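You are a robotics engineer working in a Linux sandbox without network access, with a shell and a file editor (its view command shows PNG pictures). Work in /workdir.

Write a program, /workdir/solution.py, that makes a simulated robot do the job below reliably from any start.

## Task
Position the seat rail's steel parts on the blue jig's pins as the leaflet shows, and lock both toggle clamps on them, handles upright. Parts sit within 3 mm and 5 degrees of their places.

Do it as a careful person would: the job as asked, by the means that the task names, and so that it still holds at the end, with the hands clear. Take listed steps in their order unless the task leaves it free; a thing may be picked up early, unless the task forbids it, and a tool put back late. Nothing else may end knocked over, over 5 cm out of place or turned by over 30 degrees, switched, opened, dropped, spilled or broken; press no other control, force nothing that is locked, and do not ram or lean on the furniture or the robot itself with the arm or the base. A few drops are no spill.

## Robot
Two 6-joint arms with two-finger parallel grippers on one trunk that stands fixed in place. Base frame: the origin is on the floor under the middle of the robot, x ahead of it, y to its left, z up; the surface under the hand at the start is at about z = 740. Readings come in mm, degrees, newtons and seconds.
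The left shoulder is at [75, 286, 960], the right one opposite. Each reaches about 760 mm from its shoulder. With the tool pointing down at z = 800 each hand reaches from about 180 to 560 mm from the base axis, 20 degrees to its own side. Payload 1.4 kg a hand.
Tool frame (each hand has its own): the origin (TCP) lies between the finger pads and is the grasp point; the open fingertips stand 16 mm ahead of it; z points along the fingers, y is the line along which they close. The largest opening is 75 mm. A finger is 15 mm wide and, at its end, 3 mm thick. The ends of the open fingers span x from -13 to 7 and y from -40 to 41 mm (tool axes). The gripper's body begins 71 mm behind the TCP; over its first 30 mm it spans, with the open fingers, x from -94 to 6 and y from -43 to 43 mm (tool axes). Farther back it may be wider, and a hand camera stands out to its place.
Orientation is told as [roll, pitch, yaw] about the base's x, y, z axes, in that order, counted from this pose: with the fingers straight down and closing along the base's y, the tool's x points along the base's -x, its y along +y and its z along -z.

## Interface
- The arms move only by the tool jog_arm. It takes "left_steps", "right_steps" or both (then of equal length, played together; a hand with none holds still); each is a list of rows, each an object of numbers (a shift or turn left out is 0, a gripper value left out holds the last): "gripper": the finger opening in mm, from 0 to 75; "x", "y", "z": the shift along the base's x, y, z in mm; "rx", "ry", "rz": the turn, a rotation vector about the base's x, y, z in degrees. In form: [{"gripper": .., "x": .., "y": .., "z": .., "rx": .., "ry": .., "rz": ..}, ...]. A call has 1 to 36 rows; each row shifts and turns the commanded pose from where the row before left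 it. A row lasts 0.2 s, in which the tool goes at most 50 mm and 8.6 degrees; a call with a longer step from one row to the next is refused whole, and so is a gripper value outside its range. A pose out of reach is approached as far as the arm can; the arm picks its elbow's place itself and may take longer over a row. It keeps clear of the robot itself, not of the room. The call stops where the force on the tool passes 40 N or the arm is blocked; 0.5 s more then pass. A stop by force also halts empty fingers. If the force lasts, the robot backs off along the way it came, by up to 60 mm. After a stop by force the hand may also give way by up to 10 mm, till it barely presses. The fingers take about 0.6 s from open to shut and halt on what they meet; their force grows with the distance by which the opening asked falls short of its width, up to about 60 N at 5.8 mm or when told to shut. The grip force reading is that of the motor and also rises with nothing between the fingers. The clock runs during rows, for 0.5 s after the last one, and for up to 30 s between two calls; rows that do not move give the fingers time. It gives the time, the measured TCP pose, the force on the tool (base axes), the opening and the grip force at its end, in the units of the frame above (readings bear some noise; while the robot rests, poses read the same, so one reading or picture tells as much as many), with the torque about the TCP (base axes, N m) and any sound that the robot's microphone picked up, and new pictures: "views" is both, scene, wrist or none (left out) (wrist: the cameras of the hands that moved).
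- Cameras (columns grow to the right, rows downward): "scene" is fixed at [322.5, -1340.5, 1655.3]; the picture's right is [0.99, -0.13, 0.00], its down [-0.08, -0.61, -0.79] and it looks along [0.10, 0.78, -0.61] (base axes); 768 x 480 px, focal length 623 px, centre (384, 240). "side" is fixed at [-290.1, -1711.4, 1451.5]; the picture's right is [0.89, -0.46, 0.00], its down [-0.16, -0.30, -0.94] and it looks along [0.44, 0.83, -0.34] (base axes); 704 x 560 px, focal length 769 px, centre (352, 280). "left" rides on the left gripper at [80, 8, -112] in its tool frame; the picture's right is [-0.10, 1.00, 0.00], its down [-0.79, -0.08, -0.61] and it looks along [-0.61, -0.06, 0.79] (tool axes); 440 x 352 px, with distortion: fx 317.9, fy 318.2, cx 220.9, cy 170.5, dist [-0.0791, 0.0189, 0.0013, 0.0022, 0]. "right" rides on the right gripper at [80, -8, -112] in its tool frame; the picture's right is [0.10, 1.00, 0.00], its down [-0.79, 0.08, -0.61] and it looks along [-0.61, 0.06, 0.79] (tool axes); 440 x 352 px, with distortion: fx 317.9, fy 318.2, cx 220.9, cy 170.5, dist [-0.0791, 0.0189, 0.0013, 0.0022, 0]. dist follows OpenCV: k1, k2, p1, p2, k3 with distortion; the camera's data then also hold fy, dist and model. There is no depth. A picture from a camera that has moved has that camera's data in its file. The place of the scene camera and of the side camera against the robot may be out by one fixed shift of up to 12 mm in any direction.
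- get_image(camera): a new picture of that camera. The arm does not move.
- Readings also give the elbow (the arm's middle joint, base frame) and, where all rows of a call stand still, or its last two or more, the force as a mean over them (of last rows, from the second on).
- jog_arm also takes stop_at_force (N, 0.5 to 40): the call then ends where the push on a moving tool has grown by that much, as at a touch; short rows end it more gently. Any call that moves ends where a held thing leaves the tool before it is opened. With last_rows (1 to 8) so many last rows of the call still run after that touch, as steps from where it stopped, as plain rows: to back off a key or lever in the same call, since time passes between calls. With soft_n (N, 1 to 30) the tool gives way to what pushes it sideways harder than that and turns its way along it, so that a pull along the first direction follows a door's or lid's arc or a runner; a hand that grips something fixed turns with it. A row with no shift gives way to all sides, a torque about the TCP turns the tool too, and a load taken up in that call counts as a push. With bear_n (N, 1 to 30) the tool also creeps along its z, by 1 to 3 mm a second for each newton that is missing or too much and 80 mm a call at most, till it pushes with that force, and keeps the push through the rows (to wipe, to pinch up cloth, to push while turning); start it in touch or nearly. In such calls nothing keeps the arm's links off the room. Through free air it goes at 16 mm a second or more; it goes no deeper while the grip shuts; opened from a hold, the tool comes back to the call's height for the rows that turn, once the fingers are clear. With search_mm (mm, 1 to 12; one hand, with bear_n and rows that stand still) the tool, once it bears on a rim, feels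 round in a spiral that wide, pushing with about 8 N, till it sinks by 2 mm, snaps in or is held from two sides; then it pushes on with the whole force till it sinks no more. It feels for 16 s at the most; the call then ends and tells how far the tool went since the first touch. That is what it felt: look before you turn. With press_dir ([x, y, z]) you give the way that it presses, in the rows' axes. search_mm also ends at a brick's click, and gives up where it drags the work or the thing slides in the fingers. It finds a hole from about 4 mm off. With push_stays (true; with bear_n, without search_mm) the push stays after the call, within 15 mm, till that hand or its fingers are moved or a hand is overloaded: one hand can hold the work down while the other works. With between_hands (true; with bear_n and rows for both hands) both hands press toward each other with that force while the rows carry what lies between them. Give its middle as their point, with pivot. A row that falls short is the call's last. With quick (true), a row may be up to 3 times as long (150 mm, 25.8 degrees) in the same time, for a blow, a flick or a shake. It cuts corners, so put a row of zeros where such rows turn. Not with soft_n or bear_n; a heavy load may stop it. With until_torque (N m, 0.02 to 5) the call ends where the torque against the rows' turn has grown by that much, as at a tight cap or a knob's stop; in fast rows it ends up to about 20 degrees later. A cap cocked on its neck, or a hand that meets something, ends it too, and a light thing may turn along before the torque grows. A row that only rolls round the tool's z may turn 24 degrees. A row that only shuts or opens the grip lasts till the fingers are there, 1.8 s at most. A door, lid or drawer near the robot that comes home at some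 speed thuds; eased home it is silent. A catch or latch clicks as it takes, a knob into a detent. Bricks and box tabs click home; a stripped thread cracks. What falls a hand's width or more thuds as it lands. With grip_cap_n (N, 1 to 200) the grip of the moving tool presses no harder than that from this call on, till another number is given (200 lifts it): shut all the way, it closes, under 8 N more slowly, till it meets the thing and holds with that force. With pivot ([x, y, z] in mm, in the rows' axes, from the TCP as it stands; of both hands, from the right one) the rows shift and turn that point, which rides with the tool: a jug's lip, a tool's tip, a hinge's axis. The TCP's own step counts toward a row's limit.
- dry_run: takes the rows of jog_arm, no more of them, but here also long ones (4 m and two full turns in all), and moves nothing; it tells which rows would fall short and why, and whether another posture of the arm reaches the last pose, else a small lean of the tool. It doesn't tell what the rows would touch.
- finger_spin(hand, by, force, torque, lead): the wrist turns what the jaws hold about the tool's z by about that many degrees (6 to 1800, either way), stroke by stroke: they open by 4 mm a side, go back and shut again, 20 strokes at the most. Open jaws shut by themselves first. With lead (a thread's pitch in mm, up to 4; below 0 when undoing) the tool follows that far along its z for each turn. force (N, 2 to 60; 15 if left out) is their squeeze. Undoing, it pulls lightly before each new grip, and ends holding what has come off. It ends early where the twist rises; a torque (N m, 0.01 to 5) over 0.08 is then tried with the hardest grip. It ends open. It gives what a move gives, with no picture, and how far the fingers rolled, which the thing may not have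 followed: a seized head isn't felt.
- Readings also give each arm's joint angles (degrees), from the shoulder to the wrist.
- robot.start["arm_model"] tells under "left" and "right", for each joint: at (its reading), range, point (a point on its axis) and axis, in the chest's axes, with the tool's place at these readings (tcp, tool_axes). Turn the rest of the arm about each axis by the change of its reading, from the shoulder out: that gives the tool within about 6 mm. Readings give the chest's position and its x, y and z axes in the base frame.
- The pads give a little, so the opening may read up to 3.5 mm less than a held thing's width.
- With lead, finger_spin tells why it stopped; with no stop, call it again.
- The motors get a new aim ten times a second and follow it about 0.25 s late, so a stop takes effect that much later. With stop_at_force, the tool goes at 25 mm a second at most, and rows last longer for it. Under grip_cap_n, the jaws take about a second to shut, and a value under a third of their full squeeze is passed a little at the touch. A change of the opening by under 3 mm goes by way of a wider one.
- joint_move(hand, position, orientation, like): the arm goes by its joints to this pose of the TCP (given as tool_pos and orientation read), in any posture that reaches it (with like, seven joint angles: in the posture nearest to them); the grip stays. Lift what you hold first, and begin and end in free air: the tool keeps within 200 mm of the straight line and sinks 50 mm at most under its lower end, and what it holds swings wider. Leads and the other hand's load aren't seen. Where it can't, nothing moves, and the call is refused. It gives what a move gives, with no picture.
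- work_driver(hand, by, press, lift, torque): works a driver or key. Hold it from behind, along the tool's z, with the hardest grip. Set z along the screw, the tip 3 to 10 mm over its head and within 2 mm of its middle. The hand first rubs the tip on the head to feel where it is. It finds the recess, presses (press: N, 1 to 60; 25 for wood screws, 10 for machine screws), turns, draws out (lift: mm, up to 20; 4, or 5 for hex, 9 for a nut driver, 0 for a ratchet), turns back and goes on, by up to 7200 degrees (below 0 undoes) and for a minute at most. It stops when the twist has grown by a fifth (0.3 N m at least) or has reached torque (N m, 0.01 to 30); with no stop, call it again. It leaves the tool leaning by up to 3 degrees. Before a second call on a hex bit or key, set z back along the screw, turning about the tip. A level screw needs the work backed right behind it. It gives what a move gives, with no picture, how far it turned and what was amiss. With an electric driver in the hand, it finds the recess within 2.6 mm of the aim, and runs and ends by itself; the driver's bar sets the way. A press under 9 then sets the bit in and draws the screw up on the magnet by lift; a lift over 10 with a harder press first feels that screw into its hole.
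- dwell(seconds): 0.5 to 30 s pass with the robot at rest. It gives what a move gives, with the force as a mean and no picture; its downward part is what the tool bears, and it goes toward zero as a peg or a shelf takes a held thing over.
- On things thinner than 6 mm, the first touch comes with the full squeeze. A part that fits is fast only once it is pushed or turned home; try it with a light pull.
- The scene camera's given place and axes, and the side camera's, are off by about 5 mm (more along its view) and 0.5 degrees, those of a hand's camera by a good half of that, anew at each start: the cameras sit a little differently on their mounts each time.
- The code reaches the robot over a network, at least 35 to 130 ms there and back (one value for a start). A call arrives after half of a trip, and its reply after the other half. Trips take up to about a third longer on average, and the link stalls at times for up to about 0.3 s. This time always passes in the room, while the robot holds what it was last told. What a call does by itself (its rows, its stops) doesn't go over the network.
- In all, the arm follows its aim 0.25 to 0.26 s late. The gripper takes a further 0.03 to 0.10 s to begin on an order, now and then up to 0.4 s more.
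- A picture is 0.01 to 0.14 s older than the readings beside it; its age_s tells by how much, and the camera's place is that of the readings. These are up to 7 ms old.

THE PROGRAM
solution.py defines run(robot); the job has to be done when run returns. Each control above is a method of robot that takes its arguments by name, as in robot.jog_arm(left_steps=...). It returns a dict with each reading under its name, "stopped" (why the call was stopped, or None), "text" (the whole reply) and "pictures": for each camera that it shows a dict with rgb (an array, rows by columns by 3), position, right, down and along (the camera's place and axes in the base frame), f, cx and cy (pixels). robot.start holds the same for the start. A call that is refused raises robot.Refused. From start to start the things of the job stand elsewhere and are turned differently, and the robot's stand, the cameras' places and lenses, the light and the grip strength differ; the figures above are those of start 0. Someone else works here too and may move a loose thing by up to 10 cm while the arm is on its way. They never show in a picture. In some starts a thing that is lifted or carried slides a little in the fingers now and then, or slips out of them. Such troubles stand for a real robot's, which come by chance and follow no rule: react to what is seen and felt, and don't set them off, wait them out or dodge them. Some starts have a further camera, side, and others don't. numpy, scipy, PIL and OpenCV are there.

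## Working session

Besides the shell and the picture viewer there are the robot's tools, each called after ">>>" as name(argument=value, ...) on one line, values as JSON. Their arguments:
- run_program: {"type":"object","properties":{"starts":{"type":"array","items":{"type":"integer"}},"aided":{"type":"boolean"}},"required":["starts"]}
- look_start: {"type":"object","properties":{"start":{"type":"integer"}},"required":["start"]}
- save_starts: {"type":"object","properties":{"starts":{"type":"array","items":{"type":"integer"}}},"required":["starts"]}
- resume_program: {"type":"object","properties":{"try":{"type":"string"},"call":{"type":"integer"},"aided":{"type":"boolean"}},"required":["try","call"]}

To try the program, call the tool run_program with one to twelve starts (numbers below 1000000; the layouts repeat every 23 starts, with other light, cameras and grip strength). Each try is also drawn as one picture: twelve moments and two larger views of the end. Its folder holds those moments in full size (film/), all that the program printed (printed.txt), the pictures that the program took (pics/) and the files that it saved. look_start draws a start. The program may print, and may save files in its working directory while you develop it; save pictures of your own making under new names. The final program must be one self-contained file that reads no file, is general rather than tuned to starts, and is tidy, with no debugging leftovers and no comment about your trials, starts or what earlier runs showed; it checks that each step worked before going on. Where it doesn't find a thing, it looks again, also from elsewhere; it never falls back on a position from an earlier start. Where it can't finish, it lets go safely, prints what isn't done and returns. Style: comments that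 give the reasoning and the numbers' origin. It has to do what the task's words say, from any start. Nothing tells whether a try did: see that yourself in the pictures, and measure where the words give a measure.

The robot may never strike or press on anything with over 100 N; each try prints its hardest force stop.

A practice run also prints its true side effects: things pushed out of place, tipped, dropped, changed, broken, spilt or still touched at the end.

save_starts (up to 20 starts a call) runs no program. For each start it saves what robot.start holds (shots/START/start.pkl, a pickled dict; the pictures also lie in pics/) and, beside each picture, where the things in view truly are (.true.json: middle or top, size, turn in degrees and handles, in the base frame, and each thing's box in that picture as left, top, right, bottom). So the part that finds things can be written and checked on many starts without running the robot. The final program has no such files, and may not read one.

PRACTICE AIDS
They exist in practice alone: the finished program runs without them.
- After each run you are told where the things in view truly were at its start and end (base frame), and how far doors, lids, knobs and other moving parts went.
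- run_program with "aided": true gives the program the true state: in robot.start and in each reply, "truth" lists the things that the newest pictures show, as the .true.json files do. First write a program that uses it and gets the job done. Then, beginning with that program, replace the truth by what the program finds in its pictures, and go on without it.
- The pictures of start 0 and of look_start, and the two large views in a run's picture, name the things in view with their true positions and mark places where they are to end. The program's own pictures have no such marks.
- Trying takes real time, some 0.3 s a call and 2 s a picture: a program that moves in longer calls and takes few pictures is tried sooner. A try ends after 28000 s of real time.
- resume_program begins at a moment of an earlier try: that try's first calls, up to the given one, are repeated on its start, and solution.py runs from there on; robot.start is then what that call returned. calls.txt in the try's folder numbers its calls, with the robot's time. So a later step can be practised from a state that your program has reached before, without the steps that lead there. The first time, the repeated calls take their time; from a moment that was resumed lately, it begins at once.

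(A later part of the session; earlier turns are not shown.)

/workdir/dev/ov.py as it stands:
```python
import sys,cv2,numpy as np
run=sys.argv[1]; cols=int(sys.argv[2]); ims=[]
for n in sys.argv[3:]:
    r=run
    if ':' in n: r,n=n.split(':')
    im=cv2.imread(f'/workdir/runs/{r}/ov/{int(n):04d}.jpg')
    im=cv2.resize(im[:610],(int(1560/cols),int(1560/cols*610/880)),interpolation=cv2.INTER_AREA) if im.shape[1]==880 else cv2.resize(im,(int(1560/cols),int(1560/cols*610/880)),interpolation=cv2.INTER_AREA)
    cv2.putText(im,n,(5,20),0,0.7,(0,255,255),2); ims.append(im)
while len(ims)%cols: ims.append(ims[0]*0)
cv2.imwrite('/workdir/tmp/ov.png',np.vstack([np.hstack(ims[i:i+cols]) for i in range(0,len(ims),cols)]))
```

>>> run_program(starts=[113,114,115,116,117,118,119,120,121,122,123,124], aided=true)

```text
start 113: the program ran to its end; ended at 1142 s after 387 calls; force stops 0; side effects: none; picture: runs/050_start113/film.png
truly, at the start (base frame, mm): deep rail channel middle [364.0, 253.0, 753.0], turned -97.0 degrees; shallow closing panel middle [324.0, -370.0, 748.0], turned 93.0 degrees; dark bulkhead middle [355.0, -50.0, 751.0], turned 174.0 degrees; weld nut middle [395.0, -184.0, 745.0], turned -115.0 degrees; seat bracket middle [257.0, 174.0, 759.0], turned 7.0 degrees; dark bulkhead middle [294.0, -132.0, 751.0], turned -129.0 degrees; weld nut middle [551.0, 217.0, 745.0], turned -38.0 degrees; seat bracket middle [584.0, -366.0, 759.0], turned 89.0 degrees; belt bracket middle [584.0, -259.0, 757.0], turned 65.0 degrees; red toggle clamp arm middle [482.0, 109.0, 891.0], turned to 88.0 degrees (shut -3.0, open 91.0); red toggle clamp middle [482.0, 173.0, 851.0], turned to 88.0 degrees (shut 0.0, open 88.0); yellow toggle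 clamp middle [482.0, -273.0, 851.0], turned to 88.0 degrees (shut 0.0, open 88.0); yellow toggle clamp arm middle [482.0, -209.0, 891.0], turned to 88.0 degrees (shut -3.0, open 91.0)
truly, at the end (base frame, mm): deep rail channel middle [482.0, -50.0, 787.0], turned 90.0 degrees; shallow closing panel middle [482.0, -50.0, 808.0], turned 90.0 degrees; dark bulkhead middle [482.0, -3.0, 787.0], turned 88.0 degrees; weld nut middle [482.0, -95.0, 782.0], turned -86.0 degrees; seat bracket middle [482.0, -144.0, 824.0], turned -90.0 degrees; dark bulkhead middle [482.0, -98.0, 787.0], turned -88.0 degrees; weld nut middle [482.0, -5.0, 782.0], turned 28.0 degrees; seat bracket middle [482.0, 44.0, 824.0], turned 90.0 degrees; belt bracket middle [482.0, -50.0, 822.0], turned 90.0 degrees; yellow toggle clamp middle [482.0, -214.0, 906.0], turned to -0.0 degrees (shut 0.0, open 88.0); yellow toggle clamp arm middle [482.0, -172.0, 843.0], turned to -0.6 degrees (shut -3.0, open 91.0); red toggle clamp middle [482.0, 114.0, 906.0], turned to -0.0 degrees (shut 0.0, open 88.0); red toggle clamp arm middle [482.0, 72.0, 843.0], turned to -0.6 degrees (shut -3.0, open 91.0)
truly, parts that move: red toggle clamp arm turns from -3 (shut) to 91 (open) degrees: 88 at the start, -0.6 to 88 on the way, -0.6 at the end; red toggle clamp turns from 0 (shut) to 88 (open) degrees: 88 at the start, -0 to 88 on the way, -0 at the end; yellow toggle clamp turns from 0 (shut) to 88 (open) degrees: 88 at the start, -0 to 88 on the way, -0 at the end; yellow toggle clamp arm turns from -3 (shut) to 91 (open) degrees: 88 at the start, -0.6 to 88 on the way, -0.6 at the end
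Trying again: the channel isn't where it was
All parts are on their pins and both clamps are locked.
END calls 387 clock 1142 cpu 132 real 1388

start 114: the program ran to its end; ended at 1484 s after 495 calls; force stops 0; side effects: none; picture: runs/050_start114/film.png
truly, at the start (base frame, mm): deep rail channel middle [362.0, 250.0, 753.0], turned 6.0 degrees; shallow closing panel middle [250.0, -347.0, 748.0], turned 119.0 degrees; dark bulkhead middle [240.0, -142.0, 751.0], turned 132.0 degrees; weld nut middle [179.0, 205.0, 745.0], turned -148.0 degrees; seat bracket middle [412.0, 383.0, 759.0], turned -26.0 degrees; dark bulkhead middle [188.0, -26.0, 751.0], turned -155.0 degrees; weld nut middle [423.0, -317.0, 745.0], turned 156.0 degrees; seat bracket middle [462.0, -405.0, 759.0], turned 65.0 degrees; belt bracket middle [258.0, 10.0, 757.0], turned 5.0 degrees; red toggle clamp arm middle [382.0, 110.0, 891.0], turned to 88.0 degrees (shut -3.0, open 91.0); red toggle clamp middle [382.0, 173.0, 851.0], turned to 88.0 degrees (shut 0.0, open 88.0); yellow toggle clamp arm middle [382.0, -209.0, 891.0], turned to 88.0 degrees (shut -3.0, open 91.0); yellow toggle clamp middle [382.0, -273.0, 851.0], turned to 88.0 degrees (shut 0.0, open 88.0); leaflet middle [664.0, -121.0, 873.0], turned -78.0 degrees
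truly, at the end (base frame, mm): deep rail channel middle [382.0, -50.0, 787.0], turned -90.0 degrees; shallow closing panel middle [382.0, -50.0, 808.0], turned 90.0 degrees; dark bulkhead middle [382.0, -97.0, 787.0], turned -90.0 degrees; weld nut middle [382.0, -5.0, 782.0], turned 28.0 degrees; seat bracket middle [382.0, -144.0, 824.0], turned -90.0 degrees; dark bulkhead middle [382.0, -2.0, 787.0], turned 88.0 degrees; weld nut middle [382.0, -95.0, 782.0], turned -149.0 degrees; seat bracket middle [382.0, 44.0, 824.0], turned 90.0 degrees; belt bracket middle [382.0, -50.0, 822.0], turned -90.0 degrees; yellow toggle clamp middle [382.0, -214.0, 906.0], turned to -0.0 degrees (shut 0.0, open 88.0); yellow toggle clamp arm middle [382.0, -172.0, 843.0], turned to -0.6 degrees (shut -3.0, open 91.0); red toggle clamp middle [382.0, 114.0, 906.0], turned to -0.0 degrees (shut 0.0, open 88.0); red toggle clamp arm middle [382.0, 72.0, 843.0], turned to -0.6 degrees (shut -3.0, open 91.0)
truly, parts that move: red toggle clamp arm turns from -3 (shut) to 91 (open) degrees: 88 at the start, -0.6 to 88 on the way, -0.6 at the end; red toggle clamp turns from 0 (shut) to 88 (open) degrees: 88 at the start, -0 to 88 on the way, -0 at the end; yellow toggle clamp arm turns from -3 (shut) to 91 (open) degrees: 88 at the start, -0.6 to 88 on the way, -0.6 at the end; yellow toggle clamp turns from 0 (shut) to 88 (open) degrees: 88 at the start, -0 to 88 on the way, -0 at the end
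Trying again: the bulkhead isn't where it was
Trying again: stopped in row 8 (right hand): the held thing left the tool; the commanded pose is now the measured one
All parts are on their pins and both clamps are locked.
END calls 495 clock 1484 cpu 200 real 1751

start 115: the program ran to its end; ended at 1240 s after 436 calls; force stops 0; side effects: none; picture: runs/050_start115/film.png
truly, at the start (base frame, mm): deep rail channel middle [574.0, 275.0, 753.0], turned -179.0 degrees; shallow closing panel middle [405.0, -606.0, 748.0], turned -94.0 degrees; dark bulkhead middle [405.0, -232.0, 751.0], turned 85.0 degrees; weld nut middle [371.0, -301.0, 745.0], turned 10.0 degrees; seat bracket middle [403.0, 106.0, 759.0], turned -98.0 degrees; dark bulkhead middle [394.0, -47.0, 751.0], turned -98.0 degrees; weld nut middle [347.0, -174.0, 745.0], turned 47.0 degrees; seat bracket middle [546.0, -476.0, 759.0], turned -147.0 degrees; belt bracket middle [393.0, -375.0, 757.0], turned -152.0 degrees; red toggle clamp arm middle [532.0, -40.0, 891.0], turned to 88.0 degrees (shut -3.0, open 91.0); red toggle clamp middle [532.0, 24.0, 851.0], turned to 88.0 degrees (shut 0.0, open 88.0); yellow toggle clamp middle [532.0, -423.0, 851.0], turned to 88.0 degrees (shut 0.0, open 88.0); yellow toggle clamp arm middle [532.0, -359.0, 891.0], turned to 88.0 degrees (shut -3.0, open 91.0)
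truly, at the end (base frame, mm): deep rail channel middle [532.0, -200.0, 787.0], turned -90.0 degrees; shallow closing panel middle [532.0, -200.0, 808.0], turned -90.0 degrees; dark bulkhead middle [532.0, -152.0, 787.0], turned 90.0 degrees; weld nut middle [532.0, -245.0, 782.0], turned 31.0 degrees; seat bracket middle [532.0, -294.0, 824.0], turned -90.0 degrees; dark bulkhead middle [532.0, -247.0, 787.0], turned -90.0 degrees; weld nut middle [532.0, -155.0, 782.0], turned -30.0 degrees; seat bracket middle [532.0, -106.0, 824.0], turned 90.0 degrees; belt bracket middle [532.0, -200.0, 822.0], turned -90.0 degrees; yellow toggle clamp middle [532.0, -364.0, 906.0], turned to -0.0 degrees (shut 0.0, open 88.0); yellow toggle clamp arm middle [532.0, -322.0, 843.0], turned to -0.6 degrees (shut -3.0, open 91.0)
truly, parts that move: red toggle clamp arm turns from -3 (shut) to 91 (open) degrees: 88 at the start, -0.6 to 88 on the way, -0.6 at the end; red toggle clamp turns from 0 (shut) to 88 (open) degrees: 88 at the start, -0 to 88 on the way, -0 at the end; yellow toggle clamp turns from 0 (shut) to 88 (open) degrees: 88 at the start, -0 to 88 on the way, -0 at the end; yellow toggle clamp arm turns from -3 (shut) to 91 (open) degrees: 88 at the start, -0.6 to 88 on the way, -0.6 at the end
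Trying again: the channel isn't where it was
Trying again: the channel isn't where it was
All parts are on their pins and both clamps are locked.
END calls 436 clock 1240 cpu 141 real 1484

start 116: the program ran to its end; ended at 1222 s after 431 calls; force stops 0; side effects: none; picture: runs/050_start116/film.png
truly, at the start (base frame, mm): deep rail channel middle [372.0, 55.0, 753.0], turned -88.0 degrees; shallow closing panel middle [420.0, -529.0, 748.0], turned 110.0 degrees; dark bulkhead middle [343.0, -129.0, 751.0], turned -156.0 degrees; weld nut middle [307.0, -249.0, 745.0], turned -14.0 degrees; seat bracket middle [553.0, 186.0, 759.0], turned -123.0 degrees; dark bulkhead middle [466.0, 59.0, 751.0], turned -3.0 degrees; weld nut middle [296.0, -39.0, 745.0], turned -124.0 degrees; seat bracket middle [617.0, -505.0, 759.0], turned -88.0 degrees; belt bracket middle [417.0, -219.0, 757.0], turned -48.0 degrees; yellow toggle clamp arm middle [532.0, -359.0, 891.0], turned to 88.0 degrees (shut -3.0, open 91.0); red toggle clamp arm middle [532.0, -41.0, 891.0], turned to 88.0 degrees (shut -3.0, open 91.0); red toggle clamp middle [532.0, 23.0, 851.0], turned to 88.0 degrees (shut 0.0, open 88.0); yellow toggle clamp middle [532.0, -423.0, 851.0], turned to 88.0 degrees (shut 0.0, open 88.0)
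truly, at the end (base frame, mm): deep rail channel middle [532.0, -200.0, 787.0], turned 90.0 degrees; shallow closing panel middle [532.0, -200.0, 808.0], turned 90.0 degrees; dark bulkhead middle [532.0, -153.0, 787.0], turned 90.0 degrees; weld nut middle [532.0, -245.0, 782.0], turned -93.0 degrees; seat bracket middle [532.0, -106.0, 824.0], turned 90.0 degrees; dark bulkhead middle [532.0, -247.0, 787.0], turned -90.0 degrees; weld nut middle [532.0, -155.0, 782.0], turned 90.0 degrees; seat bracket middle [532.0, -294.0, 824.0], turned -89.0 degrees; belt bracket middle [532.0, -200.0, 822.0], turned -90.0 degrees; yellow toggle clamp middle [532.0, -364.0, 906.0], turned to -0.0 degrees (shut 0.0, open 88.0); yellow toggle clamp arm middle [532.0, -322.0, 843.0], turned to -0.6 degrees (shut -3.0, open 91.0)
truly, parts that move: yellow toggle clamp arm turns from -3 (shut) to 91 (open) degrees: 88 at the start, -0.6 to 88 on the way, -0.6 at the end; red toggle clamp arm turns from -3 (shut) to 91 (open) degrees: 88 at the start, -0.6 to 88 on the way, -0.6 at the end; red toggle clamp turns from 0 (shut) to 88 (open) degrees: 88 at the start, -0 to 88 on the way, -0 at the end; yellow toggle clamp turns from 0 (shut) to 88 (open) degrees: 88 at the start, -0 to 88 on the way, -0 at the end
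Trying again: stopped in row 13 (right hand): the held thing left the tool; the commanded pose is now the measured one
Trying again: stopped in row 13 (right hand): the held thing left the tool; the commanded pose is now the measured one
All parts are on their pins and both clamps are locked.
END calls 431 clock 1222 cpu 132 real 1482

start 117: the program ran to its end; ended at 1026 s after 364 calls; force stops 0; side effects: none; picture: runs/050_start117/film.png
truly, at the start (base frame, mm): deep rail channel middle [290.0, 80.0, 753.0], turned 88.0 degrees; shallow closing panel middle [349.0, -655.0, 748.0], turned 72.0 degrees; dark bulkhead middle [251.0, -299.0, 751.0], turned 103.0 degrees; weld nut middle [237.0, -179.0, 745.0], turned 101.0 degrees; seat bracket middle [590.0, 73.0, 759.0], turned 156.0 degrees; dark bulkhead middle [297.0, -145.0, 751.0], turned -110.0 degrees; weld nut middle [525.0, -211.0, 745.0], turned -125.0 degrees; seat bracket middle [525.0, -530.0, 759.0], turned -110.0 degrees; belt bracket middle [280.0, -416.0, 757.0], turned 150.0 degrees; yellow toggle clamp arm middle [432.0, -409.0, 891.0], turned to 88.0 degrees (shut -3.0, open 91.0); yellow toggle clamp middle [432.0, -473.0, 851.0], turned to 88.0 degrees (shut 0.0, open 88.0); red toggle clamp arm middle [432.0, -90.0, 891.0], turned to 88.0 degrees (shut -3.0, open 91.0); red toggle clamp middle [432.0, -27.0, 851.0], turned to 88.0 degrees (shut 0.0, open 88.0)
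truly, at the end (base frame, mm): deep rail channel middle [432.0, -250.0, 787.0], turned 90.0 degrees; shallow closing panel middle [432.0, -250.0, 808.0], turned 90.0 degrees; dark bulkhead middle [432.0, -202.0, 787.0], turned 91.0 degrees; weld nut middle [432.0, -295.0, 782.0], turned 90.0 degrees; seat bracket middle [432.0, -156.0, 824.0], turned 90.0 degrees; dark bulkhead middle [432.0, -297.0, 787.0], turned -90.0 degrees; weld nut middle [432.0, -205.0, 782.0], turned 151.0 degrees; seat bracket middle [432.0, -344.0, 824.0], turned -90.0 degrees; belt bracket middle [432.0, -250.0, 822.0], turned 90.0 degrees; yellow toggle clamp middle [432.0, -414.0, 906.0], turned to -0.0 degrees (shut 0.0, open 88.0); yellow toggle clamp arm middle [432.0, -372.0, 843.0], turned to -0.6 degrees (shut -3.0, open 91.0); red toggle clamp arm middle [432.0, -128.0, 843.0], turned to -0.6 degrees (shut -3.0, open 91.0); red toggle clamp middle [432.0, -86.0, 906.0], turned to -0.0 degrees (shut 0.0, open 88.0)
truly, parts that move: yellow toggle clamp arm turns from -3 (shut) to 91 (open) degrees: 88 at the start, -0.6 to 88 on the way, -0.6 at the end; yellow toggle clamp turns from 0 (shut) to 88 (open) degrees: 88 at the start, -0 to 88 on the way, -0 at the end; red toggle clamp arm turns from -3 (shut) to 91 (open) degrees: 88 at the start, -0.6 to 88 on the way, -0.6 at the end; red toggle clamp turns from 0 (shut) to 88 (open) degrees: 88 at the start, -0 to 88 on the way, -0 at the end
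Trying again: the bulkhead isn't where it was
All parts are on their pins and both clamps are locked.
END calls 364 clock 1026 cpu 110 real 1284

start 118: the program ran to its end; ended at 954 s after 340 calls; force stops 0; side effects: none; picture: runs/050_start118/film.png
truly, at the start (base frame, mm): deep rail channel middle [313.0, 16.0, 753.0], turned -91.0 degrees; shallow closing panel middle [319.0, -491.0, 748.0], turned -91.0 degrees; dark bulkhead middle [376.0, -215.0, 751.0], turned -139.0 degrees; weld nut middle [285.0, -310.0, 745.0], turned -166.0 degrees; seat bracket middle [596.0, 82.0, 759.0], turned 61.0 degrees; dark bulkhead middle [266.0, -196.0, 751.0], turned 35.0 degrees; weld nut middle [400.0, 31.0, 745.0], turned -17.0 degrees; seat bracket middle [460.0, -486.0, 759.0], turned -63.0 degrees; belt bracket middle [355.0, -324.0, 757.0], turned -69.0 degrees; yellow toggle clamp arm middle [482.0, -359.0, 891.0], turned to 88.0 degrees (shut -3.0, open 91.0); red toggle clamp arm middle [482.0, -41.0, 891.0], turned to 88.0 degrees (shut -3.0, open 91.0); red toggle clamp middle [482.0, 23.0, 851.0], turned to 88.0 degrees (shut 0.0, open 88.0); yellow toggle clamp middle [482.0, -423.0, 851.0], turned to 88.0 degrees (shut 0.0, open 88.0); leaflet middle [717.0, -317.0, 873.0], turned -93.0 degrees
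truly, at the end (base frame, mm): deep rail channel middle [482.0, -200.0, 787.0], turned -90.0 degrees; shallow closing panel middle [482.0, -200.0, 808.0], turned -90.0 degrees; dark bulkhead middle [482.0, -247.0, 787.0], turned -90.0 degrees; weld nut middle [482.0, -245.0, 782.0], turned -90.0 degrees; seat bracket middle [482.0, -106.0, 824.0], turned 90.0 degrees; dark bulkhead middle [482.0, -152.0, 787.0], turned 90.0 degrees; weld nut middle [482.0, -155.0, 782.0], turned -149.0 degrees; seat bracket middle [482.0, -294.0, 824.0], turned -90.0 degrees; belt bracket middle [482.0, -200.0, 822.0], turned -90.0 degrees; yellow toggle clamp middle [482.0, -364.0, 906.0], turned to -0.0 degrees (shut 0.0, open 88.0); yellow toggle clamp arm middle [482.0, -322.0, 843.0], turned to -0.6 degrees (shut -3.0, open 91.0); red toggle clamp arm middle [482.0, -78.0, 843.0], turned to -0.6 degrees (shut -3.0, open 91.0); red toggle clamp middle [482.0, -36.0, 906.0], turned to -0.0 degrees (shut 0.0, open 88.0)
truly, parts that move: yellow toggle clamp arm turns from -3 (shut) to 91 (open) degrees: 88 at the start, -0.6 to 88 on the way, -0.6 at the end; red toggle clamp arm turns from -3 (shut) to 91 (open) degrees: 88 at the start, -0.6 to 88 on the way, -0.6 at the end; red toggle clamp turns from 0 (shut) to 88 (open) degrees: 88 at the start, -0 to 88 on the way, -0 at the end; yellow toggle clamp turns from 0 (shut) to 88 (open) degrees: 88 at the start, -0 to 88 on the way, -0 at the end
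All parts are on their pins and both clamps are locked.
END calls 340 clock 954 cpu 107 real 1224

start 119: the program ran to its end; ended at 1193 s after 413 calls; force stops 0; side effects: none; picture: runs/050_start119/film.png
truly, at the start (base frame, mm): deep rail channel middle [414.0, 259.0, 753.0], turned 82.0 degrees; shallow closing panel middle [329.0, -451.0, 748.0], turned 119.0 degrees; dark bulkhead middle [364.0, -19.0, 751.0], turned 75.0 degrees; weld nut middle [302.0, 117.0, 745.0], turned 140.0 degrees; seat bracket middle [655.0, 41.0, 759.0], turned 155.0 degrees; dark bulkhead middle [291.0, -31.0, 751.0], turned 108.0 degrees; weld nut middle [573.0, -258.0, 745.0], turned 71.0 degrees; seat bracket middle [511.0, -488.0, 759.0], turned 146.0 degrees; belt bracket middle [345.0, -133.0, 757.0], turned 114.0 degrees; red toggle clamp arm middle [482.0, -41.0, 891.0], turned to 88.0 degrees (shut -3.0, open 91.0); red toggle clamp middle [482.0, 23.0, 851.0], turned to 88.0 degrees (shut 0.0, open 88.0); yellow toggle clamp arm middle [482.0, -359.0, 891.0], turned to 88.0 degrees (shut -3.0, open 91.0); yellow toggle clamp middle [482.0, -423.0, 851.0], turned to 88.0 degrees (shut 0.0, open 88.0)
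truly, at the end (base frame, mm): deep rail channel middle [482.0, -200.0, 787.0], turned 90.0 degrees; shallow closing panel middle [482.0, -200.0, 808.0], turned 90.0 degrees; dark bulkhead middle [482.0, -153.0, 787.0], turned 90.0 degrees; weld nut middle [482.0, -155.0, 782.0], turned 91.0 degrees; seat bracket middle [482.0, -294.0, 824.0], turned -90.0 degrees; dark bulkhead middle [482.0, -247.0, 787.0], turned -90.0 degrees; weld nut middle [482.0, -245.0, 782.0], turned 151.0 degrees; seat bracket middle [482.0, -106.0, 824.0], turned 90.0 degrees; belt bracket middle [482.0, -200.0, 822.0], turned 90.0 degrees; yellow toggle clamp middle [482.0, -364.0, 906.0], turned to -0.0 degrees (shut 0.0, open 88.0); yellow toggle clamp arm middle [482.0, -322.0, 843.0], turned to -0.6 degrees (shut -3.0, open 91.0); red toggle clamp arm middle [482.0, -78.0, 843.0], turned to -0.6 degrees (shut -3.0, open 91.0)
truly, parts that move: red toggle clamp arm turns from -3 (shut) to 91 (open) degrees: 88 at the start, -0.6 to 88 on the way, -0.6 at the end; red toggle clamp turns from 0 (shut) to 88 (open) degrees: 88 at the start, -0 to 88 on the way, -0 at the end; yellow toggle clamp arm turns from -3 (shut) to 91 (open) degrees: 88 at the start, -0.6 to 88 on the way, -0.6 at the end; yellow toggle clamp turns from 0 (shut) to 88 (open) degrees: 88 at the start, -0 to 88 on the way, -0 at the end
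All parts are on their pins and both clamps are locked.
END calls 413 clock 1193 cpu 119 real 1435

start 120: the program ran to its end; ended at 1325 s after 460 calls; force stops 0; side effects: none; picture: runs/050_start120/film.png
truly, at the start (base frame, mm): deep rail channel middle [398.0, 582.0, 753.0], turned 6.0 degrees; shallow closing panel middle [291.0, -204.0, 748.0], turned -116.0 degrees; dark bulkhead middle [328.0, 136.0, 751.0], turned 10.0 degrees; weld nut middle [233.0, 115.0, 745.0], turned 160.0 degrees; seat bracket middle [490.0, 464.0, 759.0], turned 99.0 degrees; dark bulkhead middle [286.0, 380.0, 751.0], turned 143.0 degrees; weld nut middle [455.0, -46.0, 745.0], turned -130.0 degrees; seat bracket middle [490.0, -194.0, 759.0], turned -56.0 degrees; belt bracket middle [262.0, 262.0, 757.0], turned -95.0 degrees; red toggle clamp arm middle [432.0, 359.0, 891.0], turned to 88.0 degrees (shut -3.0, open 91.0); red toggle clamp middle [432.0, 423.0, 851.0], turned to 88.0 degrees (shut 0.0, open 88.0); yellow toggle clamp middle [432.0, -23.0, 851.0], turned to 88.0 degrees (shut 0.0, open 88.0); yellow toggle clamp arm middle [432.0, 41.0, 891.0], turned to 88.0 degrees (shut -3.0, open 91.0)
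truly, at the end (base frame, mm): deep rail channel middle [432.0, 200.0, 787.0], turned -90.0 degrees; shallow closing panel middle [432.0, 200.0, 808.0], turned 90.0 degrees; dark bulkhead middle [432.0, 247.0, 787.0], turned 90.0 degrees; weld nut middle [432.0, 155.0, 782.0], turned -90.0 degrees; seat bracket middle [432.0, 294.0, 824.0], turned 90.0 degrees; dark bulkhead middle [432.0, 153.0, 787.0], turned -91.0 degrees; seat bracket middle [432.0, 106.0, 824.0], turned -90.0 degrees; belt bracket middle [432.0, 200.0, 822.0], turned -89.0 degrees; red toggle clamp middle [432.0, 364.0, 906.0], turned to -0.0 degrees (shut 0.0, open 88.0); red toggle clamp arm middle [432.0, 322.0, 843.0], turned to -0.6 degrees (shut -3.0, open 91.0); yellow toggle clamp arm middle [432.0, 78.0, 843.0], turned to -0.6 degrees (shut -3.0, open 91.0); yellow toggle clamp middle [432.0, 36.0, 906.0], turned to -0.0 degrees (shut 0.0, open 88.0)
truly, parts that move: red toggle clamp arm turns from -3 (shut) to 91 (open) degrees: 88 at the start, -0.6 to 88 on the way, -0.6 at the end; red toggle clamp turns from 0 (shut) to 88 (open) degrees: 88 at the start, -0 to 88 on the way, -0 at the end; yellow toggle clamp turns from 0 (shut) to 88 (open) degrees: 88 at the start, -0 to 88 on the way, -0 at the end; yellow toggle clamp arm turns from -3 (shut) to 91 (open) degrees: 88 at the start, -0.6 to 88 on the way, -0.6 at the end
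All parts are on their pins and both clamps are locked.
END calls 460 clock 1324 cpu 155 real 1558

start 121: the program ran to its end; ended at 1076 s after 366 calls; force stops 0; side effects: none; picture: runs/050_start121/film.png
truly, at the start (base frame, mm): deep rail channel middle [399.0, 86.0, 753.0], turned -91.0 degrees; shallow closing panel middle [346.0, -444.0, 748.0], turned -89.0 degrees; dark bulkhead middle [362.0, -112.0, 751.0], turned -170.0 degrees; weld nut middle [306.0, 43.0, 745.0], turned -162.0 degrees; seat bracket middle [509.0, 185.0, 759.0], turned 102.0 degrees; dark bulkhead middle [316.0, -220.0, 751.0], turned 69.0 degrees; weld nut middle [279.0, -77.0, 745.0], turned -121.0 degrees; seat bracket middle [469.0, -424.0, 759.0], turned -105.0 degrees; belt bracket middle [560.0, -461.0, 757.0], turned 99.0 degrees; yellow toggle clamp arm middle [532.0, -309.0, 891.0], turned to 88.0 degrees (shut -3.0, open 91.0); yellow toggle clamp middle [532.0, -373.0, 851.0], turned to 88.0 degrees (shut 0.0, open 88.0); red toggle clamp arm middle [532.0, 9.0, 891.0], turned to 88.0 degrees (shut -3.0, open 91.0); red toggle clamp middle [532.0, 73.0, 851.0], turned to 88.0 degrees (shut 0.0, open 88.0)
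truly, at the end (base frame, mm): deep rail channel middle [532.0, -150.0, 787.0], turned -90.0 degrees; shallow closing panel middle [532.0, -150.0, 808.0], turned -90.0 degrees; dark bulkhead middle [532.0, -198.0, 787.0], turned -90.0 degrees; weld nut middle [532.0, -195.0, 782.0], turned 151.0 degrees; seat bracket middle [532.0, -56.0, 824.0], turned 90.0 degrees; dark bulkhead middle [532.0, -102.0, 787.0], turned 89.0 degrees; weld nut middle [532.0, -105.0, 782.0], turned 149.0 degrees; seat bracket middle [532.0, -244.0, 824.0], turned -90.0 degrees; belt bracket middle [532.0, -150.0, 822.0], turned 90.0 degrees; yellow toggle clamp middle [532.0, -314.0, 906.0], turned to -0.0 degrees (shut 0.0, open 88.0); yellow toggle clamp arm middle [532.0, -272.0, 843.0], turned to -0.6 degrees (shut -3.0, open 91.0)
truly, parts that move: yellow toggle clamp arm turns from -3 (shut) to 91 (open) degrees: 88 at the start, -0.6 to 88 on the way, -0.6 at the end; yellow toggle clamp turns from 0 (shut) to 88 (open) degrees: 88 at the start, -0 to 88 on the way, -0 at the end; red toggle clamp arm turns from -3 (shut) to 91 (open) degrees: 88 at the start, -0.6 to 88 on the way, -0.6 at the end; red toggle clamp turns from 0 (shut) to 88 (open) degrees: 88 at the start, -0 to 88 on the way, -0 at the end
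Trying again: the bulkhead isn't where it was
All parts are on their pins and both clamps are locked.
END calls 366 clock 1076 cpu 120 real 1311

start 122: the program ran to its end; ended at 1193 s after 421 calls; force stops 1, the hardest at 40 N; side effects: none; picture: runs/050_start122/film.png
truly, at the start (base frame, mm): deep rail channel middle [338.0, 121.0, 753.0], turned 91.0 degrees; shallow closing panel middle [354.0, -472.0, 748.0], turned -96.0 degrees; dark bulkhead middle [399.0, -106.0, 751.0], turned -39.0 degrees; weld nut middle [677.0, -421.0, 745.0], turned -1.0 degrees; seat bracket middle [457.0, 56.0, 759.0], turned 4.0 degrees; dark bulkhead middle [472.0, 147.0, 751.0], turned -52.0 degrees; weld nut middle [441.0, -348.0, 745.0], turned -113.0 degrees; seat bracket middle [638.0, -484.0, 759.0], turned 82.0 degrees; belt bracket middle [390.0, -214.0, 757.0], turned -153.0 degrees; yellow toggle clamp arm middle [532.0, -359.0, 891.0], turned to 88.0 degrees (shut -3.0, open 91.0); red toggle clamp arm middle [532.0, -41.0, 891.0], turned to 88.0 degrees (shut -3.0, open 91.0); red toggle clamp middle [532.0, 23.0, 851.0], turned to 88.0 degrees (shut 0.0, open 88.0); yellow toggle clamp middle [532.0, -423.0, 851.0], turned to 88.0 degrees (shut 0.0, open 88.0)
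truly, at the end (base frame, mm): deep rail channel middle [532.0, -200.0, 787.0], turned 90.0 degrees; shallow closing panel middle [532.0, -200.0, 808.0], turned -90.0 degrees; dark bulkhead middle [532.0, -247.0, 787.0], turned -90.0 degrees; weld nut middle [532.0, -245.0, 782.0], turned -91.0 degrees; seat bracket middle [532.0, -294.0, 824.0], turned -90.0 degrees; dark bulkhead middle [532.0, -153.0, 787.0], turned 88.0 degrees; weld nut middle [532.0, -155.0, 782.0], turned -93.0 degrees; seat bracket middle [532.0, -106.0, 824.0], turned 90.0 degrees; belt bracket middle [532.0, -200.0, 822.0], turned -90.0 degrees; yellow toggle clamp middle [532.0, -364.0, 906.0], turned to -0.0 degrees (shut 0.0, open 88.0); yellow toggle clamp arm middle [532.0, -322.0, 843.0], turned to -0.6 degrees (shut -3.0, open 91.0)
truly, parts that move: yellow toggle clamp arm turns from -3 (shut) to 91 (open) degrees: 88 at the start, -0.6 to 88 on the way, -0.6 at the end; red toggle clamp arm turns from -3 (shut) to 91 (open) degrees: 88 at the start, -0.6 to 88 on the way, -0.6 at the end; red toggle clamp turns from 0 (shut) to 88 (open) degrees: 88 at the start, -0 to 88 on the way, -0 at the end; yellow toggle clamp turns from 0 (shut) to 88 (open) degrees: 88 at the start, -0 to 88 on the way, -0 at the end
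Trying again: stopped in row 12 (right hand): the force on the tool passed its limit at 40 N (the readings are from after the stop); the commanded pose is now the measured one
All parts are on their pins and both clamps are locked.
END calls 421 clock 1193 cpu 130 real 1446

start 123: the program ran to its end; ended at 1306 s after 437 calls; force stops 0; side effects: none; picture: runs/050_start123/film.png
truly, at the start (base frame, mm): deep rail channel middle [405.0, 454.0, 753.0], turned -137.0 degrees; shallow closing panel middle [318.0, -213.0, 748.0], turned -66.0 degrees; dark bulkhead middle [320.0, 155.0, 751.0], turned -176.0 degrees; weld nut middle [379.0, 202.0, 745.0], turned -57.0 degrees; seat bracket middle [547.0, 293.0, 759.0], turned -83.0 degrees; dark bulkhead middle [604.0, -94.0, 751.0], turned -98.0 degrees; weld nut middle [328.0, 84.0, 745.0], turned 109.0 degrees; seat bracket middle [556.0, -381.0, 759.0], turned -53.0 degrees; belt bracket middle [566.0, -218.0, 757.0], turned -159.0 degrees; red toggle clamp arm middle [482.0, 209.0, 891.0], turned to 88.0 degrees (shut -3.0, open 91.0); red toggle clamp middle [482.0, 273.0, 851.0], turned to 88.0 degrees (shut 0.0, open 88.0); yellow toggle clamp middle [482.0, -173.0, 851.0], turned to 88.0 degrees (shut 0.0, open 88.0); yellow toggle clamp arm middle [482.0, -109.0, 891.0], turned to 88.0 degrees (shut -3.0, open 91.0); leaflet middle [725.0, 164.0, 873.0], turned -97.0 degrees
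truly, at the end (base frame, mm): deep rail channel middle [482.0, 50.0, 787.0], turned 90.0 degrees; shallow closing panel middle [482.0, 50.0, 808.0], turned -90.0 degrees; dark bulkhead middle [482.0, 3.0, 787.0], turned -88.0 degrees; weld nut middle [482.0, 95.0, 782.0], turned -30.0 degrees; seat bracket middle [482.0, 144.0, 824.0], turned 91.0 degrees; dark bulkhead middle [482.0, 97.0, 787.0], turned 90.0 degrees; weld nut middle [482.0, 5.0, 782.0], turned -152.0 degrees; seat bracket middle [482.0, -44.0, 824.0], turned -90.0 degrees; belt bracket middle [482.0, 50.0, 822.0], turned 89.0 degrees; red toggle clamp middle [482.0, 214.0, 906.0], turned to -0.0 degrees (shut 0.0, open 88.0); red toggle clamp arm middle [482.0, 172.0, 843.0], turned to -0.6 degrees (shut -3.0, open 91.0); yellow toggle clamp middle [482.0, -114.0, 906.0], turned to -0.0 degrees (shut 0.0, open 88.0); yellow toggle clamp arm middle [482.0, -72.0, 843.0], turned to -0.6 degrees (shut -3.0, open 91.0)
truly, parts that move: red toggle clamp arm turns from -3 (shut) to 91 (open) degrees: 88 at the start, -0.6 to 88 on the way, -0.6 at the end; red toggle clamp turns from 0 (shut) to 88 (open) degrees: 88 at the start, -0 to 88 on the way, -0 at the end; yellow toggle clamp turns from 0 (shut) to 88 (open) degrees: 88 at the start, -0 to 88 on the way, -0 at the end; yellow toggle clamp arm turns from -3 (shut) to 91 (open) degrees: 88 at the start, -0.6 to 88 on the way, -0.6 at the end
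Trying again: the channel isn't where it was
Trying again: the channel isn't where it was
All parts are on their pins and both clamps are locked.
END calls 437 clock 1306 cpu 137 real 1503

start 124: the program ran to its end; ended at 1080 s after 388 calls; force stops 0; side effects: none; picture: runs/050_start124/film.png
truly, at the start (base frame, mm): deep rail channel middle [293.0, 68.0, 753.0], turned -88.0 degrees; shallow closing panel middle [296.0, -435.0, 748.0], turned -92.0 degrees; dark bulkhead middle [357.0, -163.0, 751.0], turned -155.0 degrees; weld nut middle [546.0, 53.0, 745.0], turned 45.0 degrees; seat bracket middle [615.0, 235.0, 759.0], turned -75.0 degrees; dark bulkhead middle [391.0, 53.0, 751.0], turned 84.0 degrees; weld nut middle [398.0, -264.0, 745.0], turned -62.0 degrees; seat bracket middle [545.0, -533.0, 759.0], turned 106.0 degrees; belt bracket middle [414.0, -463.0, 757.0], turned -152.0 degrees; yellow toggle clamp arm middle [482.0, -359.0, 891.0], turned to 88.0 degrees (shut -3.0, open 91.0); yellow toggle clamp middle [482.0, -423.0, 851.0], turned to 88.0 degrees (shut 0.0, open 88.0); red toggle clamp arm middle [482.0, -41.0, 891.0], turned to 88.0 degrees (shut -3.0, open 91.0); red toggle clamp middle [482.0, 23.0, 851.0], turned to 88.0 degrees (shut 0.0, open 88.0); leaflet middle [702.0, -333.0, 873.0], turned -92.0 degrees
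truly, at the end (base frame, mm): deep rail channel middle [482.0, -200.0, 787.0], turned -90.0 degrees; shallow closing panel middle [482.0, -200.0, 808.0], turned -90.0 degrees; dark bulkhead middle [482.0, -247.0, 787.0], turned -90.0 degrees; weld nut middle [482.0, -155.0, 782.0], turned 89.0 degrees; seat bracket middle [482.0, -294.0, 824.0], turned -90.0 degrees; dark bulkhead middle [482.0, -153.0, 787.0], turned 90.0 degrees; weld nut middle [482.0, -245.0, 782.0], turned -150.0 degrees; seat bracket middle [482.0, -106.0, 824.0], turned 90.0 degrees; belt bracket middle [482.0, -200.0, 822.0], turned -90.0 degrees; yellow toggle clamp middle [482.0, -364.0, 906.0], turned to -0.0 degrees (shut 0.0, open 88.0); yellow toggle clamp arm middle [482.0, -322.0, 843.0], turned to -0.6 degrees (shut -3.0, open 91.0); red toggle clamp arm middle [482.0, -78.0, 843.0], turned to -0.6 degrees (shut -3.0, open 91.0); red toggle clamp middle [482.0, -36.0, 906.0], turned to -0.0 degrees (shut 0.0, open 88.0)
truly, parts that move: yellow toggle clamp arm turns from -3 (shut) to 91 (open) degrees: 88 at the start, -0.6 to 88 on the way, -0.6 at the end; yellow toggle clamp turns from 0 (shut) to 88 (open) degrees: 88 at the start, -0 to 88 on the way, -0 at the end; red toggle clamp arm turns from -3 (shut) to 91 (open) degrees: 88 at the start, -0.6 to 88 on the way, -0.6 at the end; red toggle clamp turns from 0 (shut) to 88 (open) degrees: 88 at the start, -0 to 88 on the way, -0 at the end
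All parts are on their pins and both clamps are locked.
END calls 388 clock 1080 cpu 118 real 1344
```

```bash
cd /workdir; cp -r src tmp/src_bak10; n=$(grep -m1 '!! stopped' runs/050_start122/dev.txt | cut -c2-5); W=200 dev/lg 050_start122 $((n-8)) $((n+8)) 'nudge'; echo; grep 'seated' runs/050_start120/dev.txt | grep nut | cut -c1-120; grep -B1 'seated.*nut' runs/050_start120/dev.txt | grep look | cut -c1-220; echo; for s in 115 123; do n=$(grep -m1 'SETBACK' runs/050_start$s/dev.txt | cut -c2-5); W=190 dev/lg 050_start$s $((n-4)) $((n+12)) 'nudge|travel|back_off|survey|look_at'; echo; done
```

```text
[181] look right: jig q0.81 sh0.0 s4
[182] anchor [0 -0.1 -1.7 0.4 0 -0.1]
[185] settle tol (2.0, 4.5) miss [0.3 -1.3] 
[186] slide miss [-1.8 -0.4 -1.8 0.1 -0.3 -0.3] F[-4.1 1.9 0.1]
[189] !! stopped in row 12 (right hand): the force on the tool passed its limit at 40 N (the readings are from after the stop); the commanded pose is now the measured one | right joints allow a turn a
[190] settle SETBACK stopped in row 12 (right hand): the force on the tool passed its limit at 40 N (the readings are from after the stop); the commanded pose is now the measured one
[190] pick SETBACK stopped in row 12 (right hand): the force on the tool passed its limit at 40 N (the readings are from after the stop); the commanded pose is now the measured one
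[190] back_off
[194] survey
[194] next_move [679 -420.6 739.9] -> 28.3 nut right grip(w19 pitch40) table[469.5 -456.8 740 ]@-44
[194] pick nut right grip(w19 pitch40)
[194] look_at right nut 99.6
[195] travel right [608 -359.4 865.8] q[-4 62 35 61 105 26.] off[-0 -0.4 1.8 -1 -0.4 0.2] legs[3, 31, 19]
[196] look right: jig q0.86 sh0.0 s3; nut q0.82 sh1.0 s1 e[2.1 0.4 -0.3] -1d tilt0/0
[197] travel right [669.4 -423.1 796 ] q[-17 72 37 37 61 -36.] off[0.1 -0.9 1.3 -0.7 0.4 0.3] legs[17, 33, 4]

[ 207    632s] seated True nut [ 0.  0.  0.  0. -0.  0.] (2 calls, cpu 1.3)
[ 259    793s] seated True nut [ 0.  0.  0. -0.  0.  0.] (2 calls, cpu 1.1)
[ 207    632s]     look left: jig q0.74 sh0.3 s1; nut q0.80 sh0.8 s0 e[ 3.3 -1.2 -0.1] -1d tilt0/0 (1 calls, cpu 1.2)
[ 259    793s]     look left: jig q0.78 sh0.3 s1; nut q0.79 sh0.8 s0 e[ 3.6 -0.8 -0. ] -0d tilt0/0 (1 calls, cpu 1.0)

[49] look left: jig q0.81 sh0.7 s3; seat q0.79 sh1.0 s8 e[1.3 5.7 0.3] 0d tilt0/0
[49] next_move [576.1 282.2 740.2] -> 13.1 channel left grip(w-43 pitch10) table[420.3 105.8 740 ]@72
[49] pick channel left grip(w-43 pitch10)
[51] look left: chann q0.81 sh0.7 s3 e[2.1 7.1 0.1] 0d tilt0/0
[53] look left: 
[53] pick SETBACK the channel isn't where it was
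[53] next_move [576.1 282.1 740.2] -> 16.1 channel left grip(w-43 pitch10) table[420.3 105.8 740 ]@72
[53] pick channel left grip(w-43 pitch10)
[55] look left: missing ['chan']
[55] pick SETBACK the channel isn't where it was
[57] look left: chann q0.83 sh0.9 s1 e[2.9 4 -0.1] -0d tilt0/0
[59] look left: 
[59] next_move [556.2 355.7 740.1] -> 18.0 channel left grip(w-43 pitch10) table[420.3 105.8 740 ]@72
[59] pick channel left grip(w-43 pitch10)
[61] look left: chann q0.78 sh0.7 s4 e[3 5.5 0 ] -0d tilt0/0
[63] look left: 
[65] settle tol (2.0, 4.5) miss [0.9 0.9] 

[44] look left: chann q0.72 sh0.7 s1 e[-4.2 2.7 -0 ] 0d tilt0/0
[46] look left: 
[46] pick SETBACK the channel isn't where it was
[46] next_move [400.9 456.7 740.1] -> 7.0 channel left grip(w-43 pitch10) jig[0 0 34.]@180
[46] pick channel left grip(w-43 pitch10)
[48] look left: missing ['chan']
[48] pick SETBACK the channel isn't where it was
[50] look left: jig q0.69 sh0.7 s2; chann q0.78 sh1.0 s2 e[-3.2 2.6 -0.1] 0d tilt0/0
[52] look left: jig q0.65 sh0.9 s1
[52] next_move [389.5 382.9 740.1] -> 4.2 channel left grip(w-43 pitch10) jig[0 0 34.]@0
[52] pick channel left grip(w-43 pitch10)
[54] look left: jig q0.51 sh0.1 s0; chann q0.71 sh0.7 s1 e[-3.4 2.7 -0.1] 0d tilt0/0
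[56] look left: 
[58] settle tol (2.0, 4.5) miss [0.5 1.3] 
```

```bash
cd /workdir; W=200 dev/lg 050_start122 176 206 'back_off|survey|look_at'; python3 dev/ov.py 050_start122 2 181 198
```

```text
[176] travel right [483.6 -156.3 880.6] q[19 31 88 40 95 20.] off[-0.1 -0.3 0.5 -0.4 -0.2 0 ] legs[20]
[177] look right: jig q0.68 sh0.3 s3; nut q0.78 sh0.8 s2D e[0.5 0.2 0.6] 1d tilt1/0
[177] seated True nut [0 0 0 0 0 0.]
[177] next_move [678.8 -420.4 739.9] -> 25.2 nut right grip(w19 pitch40) table[469.5 -456.8 740 ]@-44
[177] pick nut right grip(w19 pitch40)
[178] travel right [590.7 -464.2 850.1] q[-24 58 49 49 62 -31.] off[0 0.3 -0.6 0.4 0 0.1] legs[12, 20]
[179] look right: jig q0.59 sh0.1 s2; nut q0.78 sh1.0 s6 e[1.9 0.4 -0.3] -2d tilt0/0
[180] travel right [663.9 -425.3 785.2] q[-17 72 38 37 62 -36.] off[0 -0.2 2 -0.8 0.2 0.2] legs[21, 3]
[181] look right: jig q0.81 sh0.0 s4
[182] anchor [0 -0.1 -1.7 0.4 0 -0.1]
[183] nudge shake off [-0 -0.2 -0.9 0.6 0.1 -0.1] dp [1.8 -1.3 6.2] F[-5 2.6 0.2]
[184] nudge shake off [-0 1.3 -0.7 0.5 0 -0 ] dp [-2.6 0.5 -10 ] F[1.2 0 0.4]
[185] nudge shake off [-0 0.4 -0.6 0.2 -0.1 -0.2] dp [0.3 -0.2 -1.3] F[-2.7 0.4 -0.6]
[185] settle tol (2.0, 4.5) miss [0.3 -1.3] 
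[186] slide miss [-1.8 -0.4 -1.8 0.1 -0.3 -0.3] F[-4.1 1.9 0.1]
[187] nudge shake off [-0.1 0.5 -3.3 1.5 -0.1 0.1] dp [7 -2.5 12.7] F[1.8 -0.7 0.5]
[188] nudge shake off [0.2 -1.3 0.2 -0.4 0 0.3] dp [4.8 1 13.2] F[-5.9 2.1 0 ]
[189] !! stopped in row 12 (right hand): the force on the tool passed its limit at 40 N (the readings are from after the stop); the commanded pose is now the measured one | right joints allow a turn a
[190] nudge SETBACK stopped in row 12 (right hand): the force on the tool passed its limit at 40 N (the readings are from after the stop); the commanded pose is now the measured one
[190] settle SETBACK stopped in row 12 (right hand): the force on the tool passed its limit at 40 N (the readings are from after the stop); the commanded pose is now the measured one
[190] pick SETBACK stopped in row 12 (right hand): the force on the tool passed its limit at 40 N (the readings are from after the stop); the commanded pose is now the measured one
[191] nudge off [0 -0.4 2.2 -1.3 -0.1 0.1] dp [-4 1.5 -7.2] F[3.1 -1.4 -0.2]
[192] nudge off [-0 -0.1 1.5 -0.7 -0 0 ] dp [-3.6 0.8 -6.7] F[5.3 -1.8 -1.3]
[193] nudge off [0 -1.1 1.1 -0.7 -0.1 0 ] dp [1.1 0 6.1] F[-6 2.2 0.6]
[194] nudge off [0 -0.1 -0.5 0.2 -0.1 0.1] dp [1.4 0.2 3.4] F[-3.7 0.9 -0.5]
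[194] next_move [679 -420.6 739.9] -> 28.3 nut right grip(w19 pitch40) table[469.5 -456.8 740 ]@-44
[194] pick nut right grip(w19 pitch40)
[195] travel right [608 -359.4 865.8] q[-4 62 35 61 105 26.] off[-0 -0.4 1.8 -1 -0.4 0.2] legs[3, 31, 19]
[196] look right: jig q0.86 sh0.0 s3; nut q0.82 sh1.0 s1 e[2.1 0.4 -0.3] -1d tilt0/0
[197] travel right [669.4 -423.1 796 ] q[-17 72 37 37 61 -36.] off[0.1 -0.9 1.3 -0.7 0.4 0.3] legs[17, 33, 4]
[198] look right: 
[200] nudge shake off [0.1 -0.6 0 -0.4 -0 0.1] dp [2.7 -0.1 6.4] F[-2.3 1.2 -0.6]
[201] nudge shake off [0.1 -0.5 1.3 -0.7 0.1 0.1] dp [-1.4 0.9 -1.5] F[4.2 -1.6 0 ]
[201] settle tol (2.0, 4.5) miss [1.7 -1.5] 
[202] slide miss [-1.6 -0.3 -0.8 0.2 -0.2 -0.1] F[-4.1 1.7 0.9]
[203] nudge shake off [0.1 -0.3 1 -0.7 -0.1 0.1] dp [-0.8 1.3 -1.3] F[1.6 -1 -1.1]
[203] settle tol (2.0, 2.3) miss [1.4 -1.3] 
[204] grip 0 cap 200 -> 18.1 52.8N
[205] slide miss [3.8 0.8 2.9 -0.2 0.3 0.2] F[0.2 1 -1.5]
[206] look right: jig q0.77 sh0.0 s4; nut* q0.77 sh0.7 s1 e[1.2 0.1 -0.2] -0d tilt1/1
[206] put nut right table[469.5 -456.8 740 ]@-44
```

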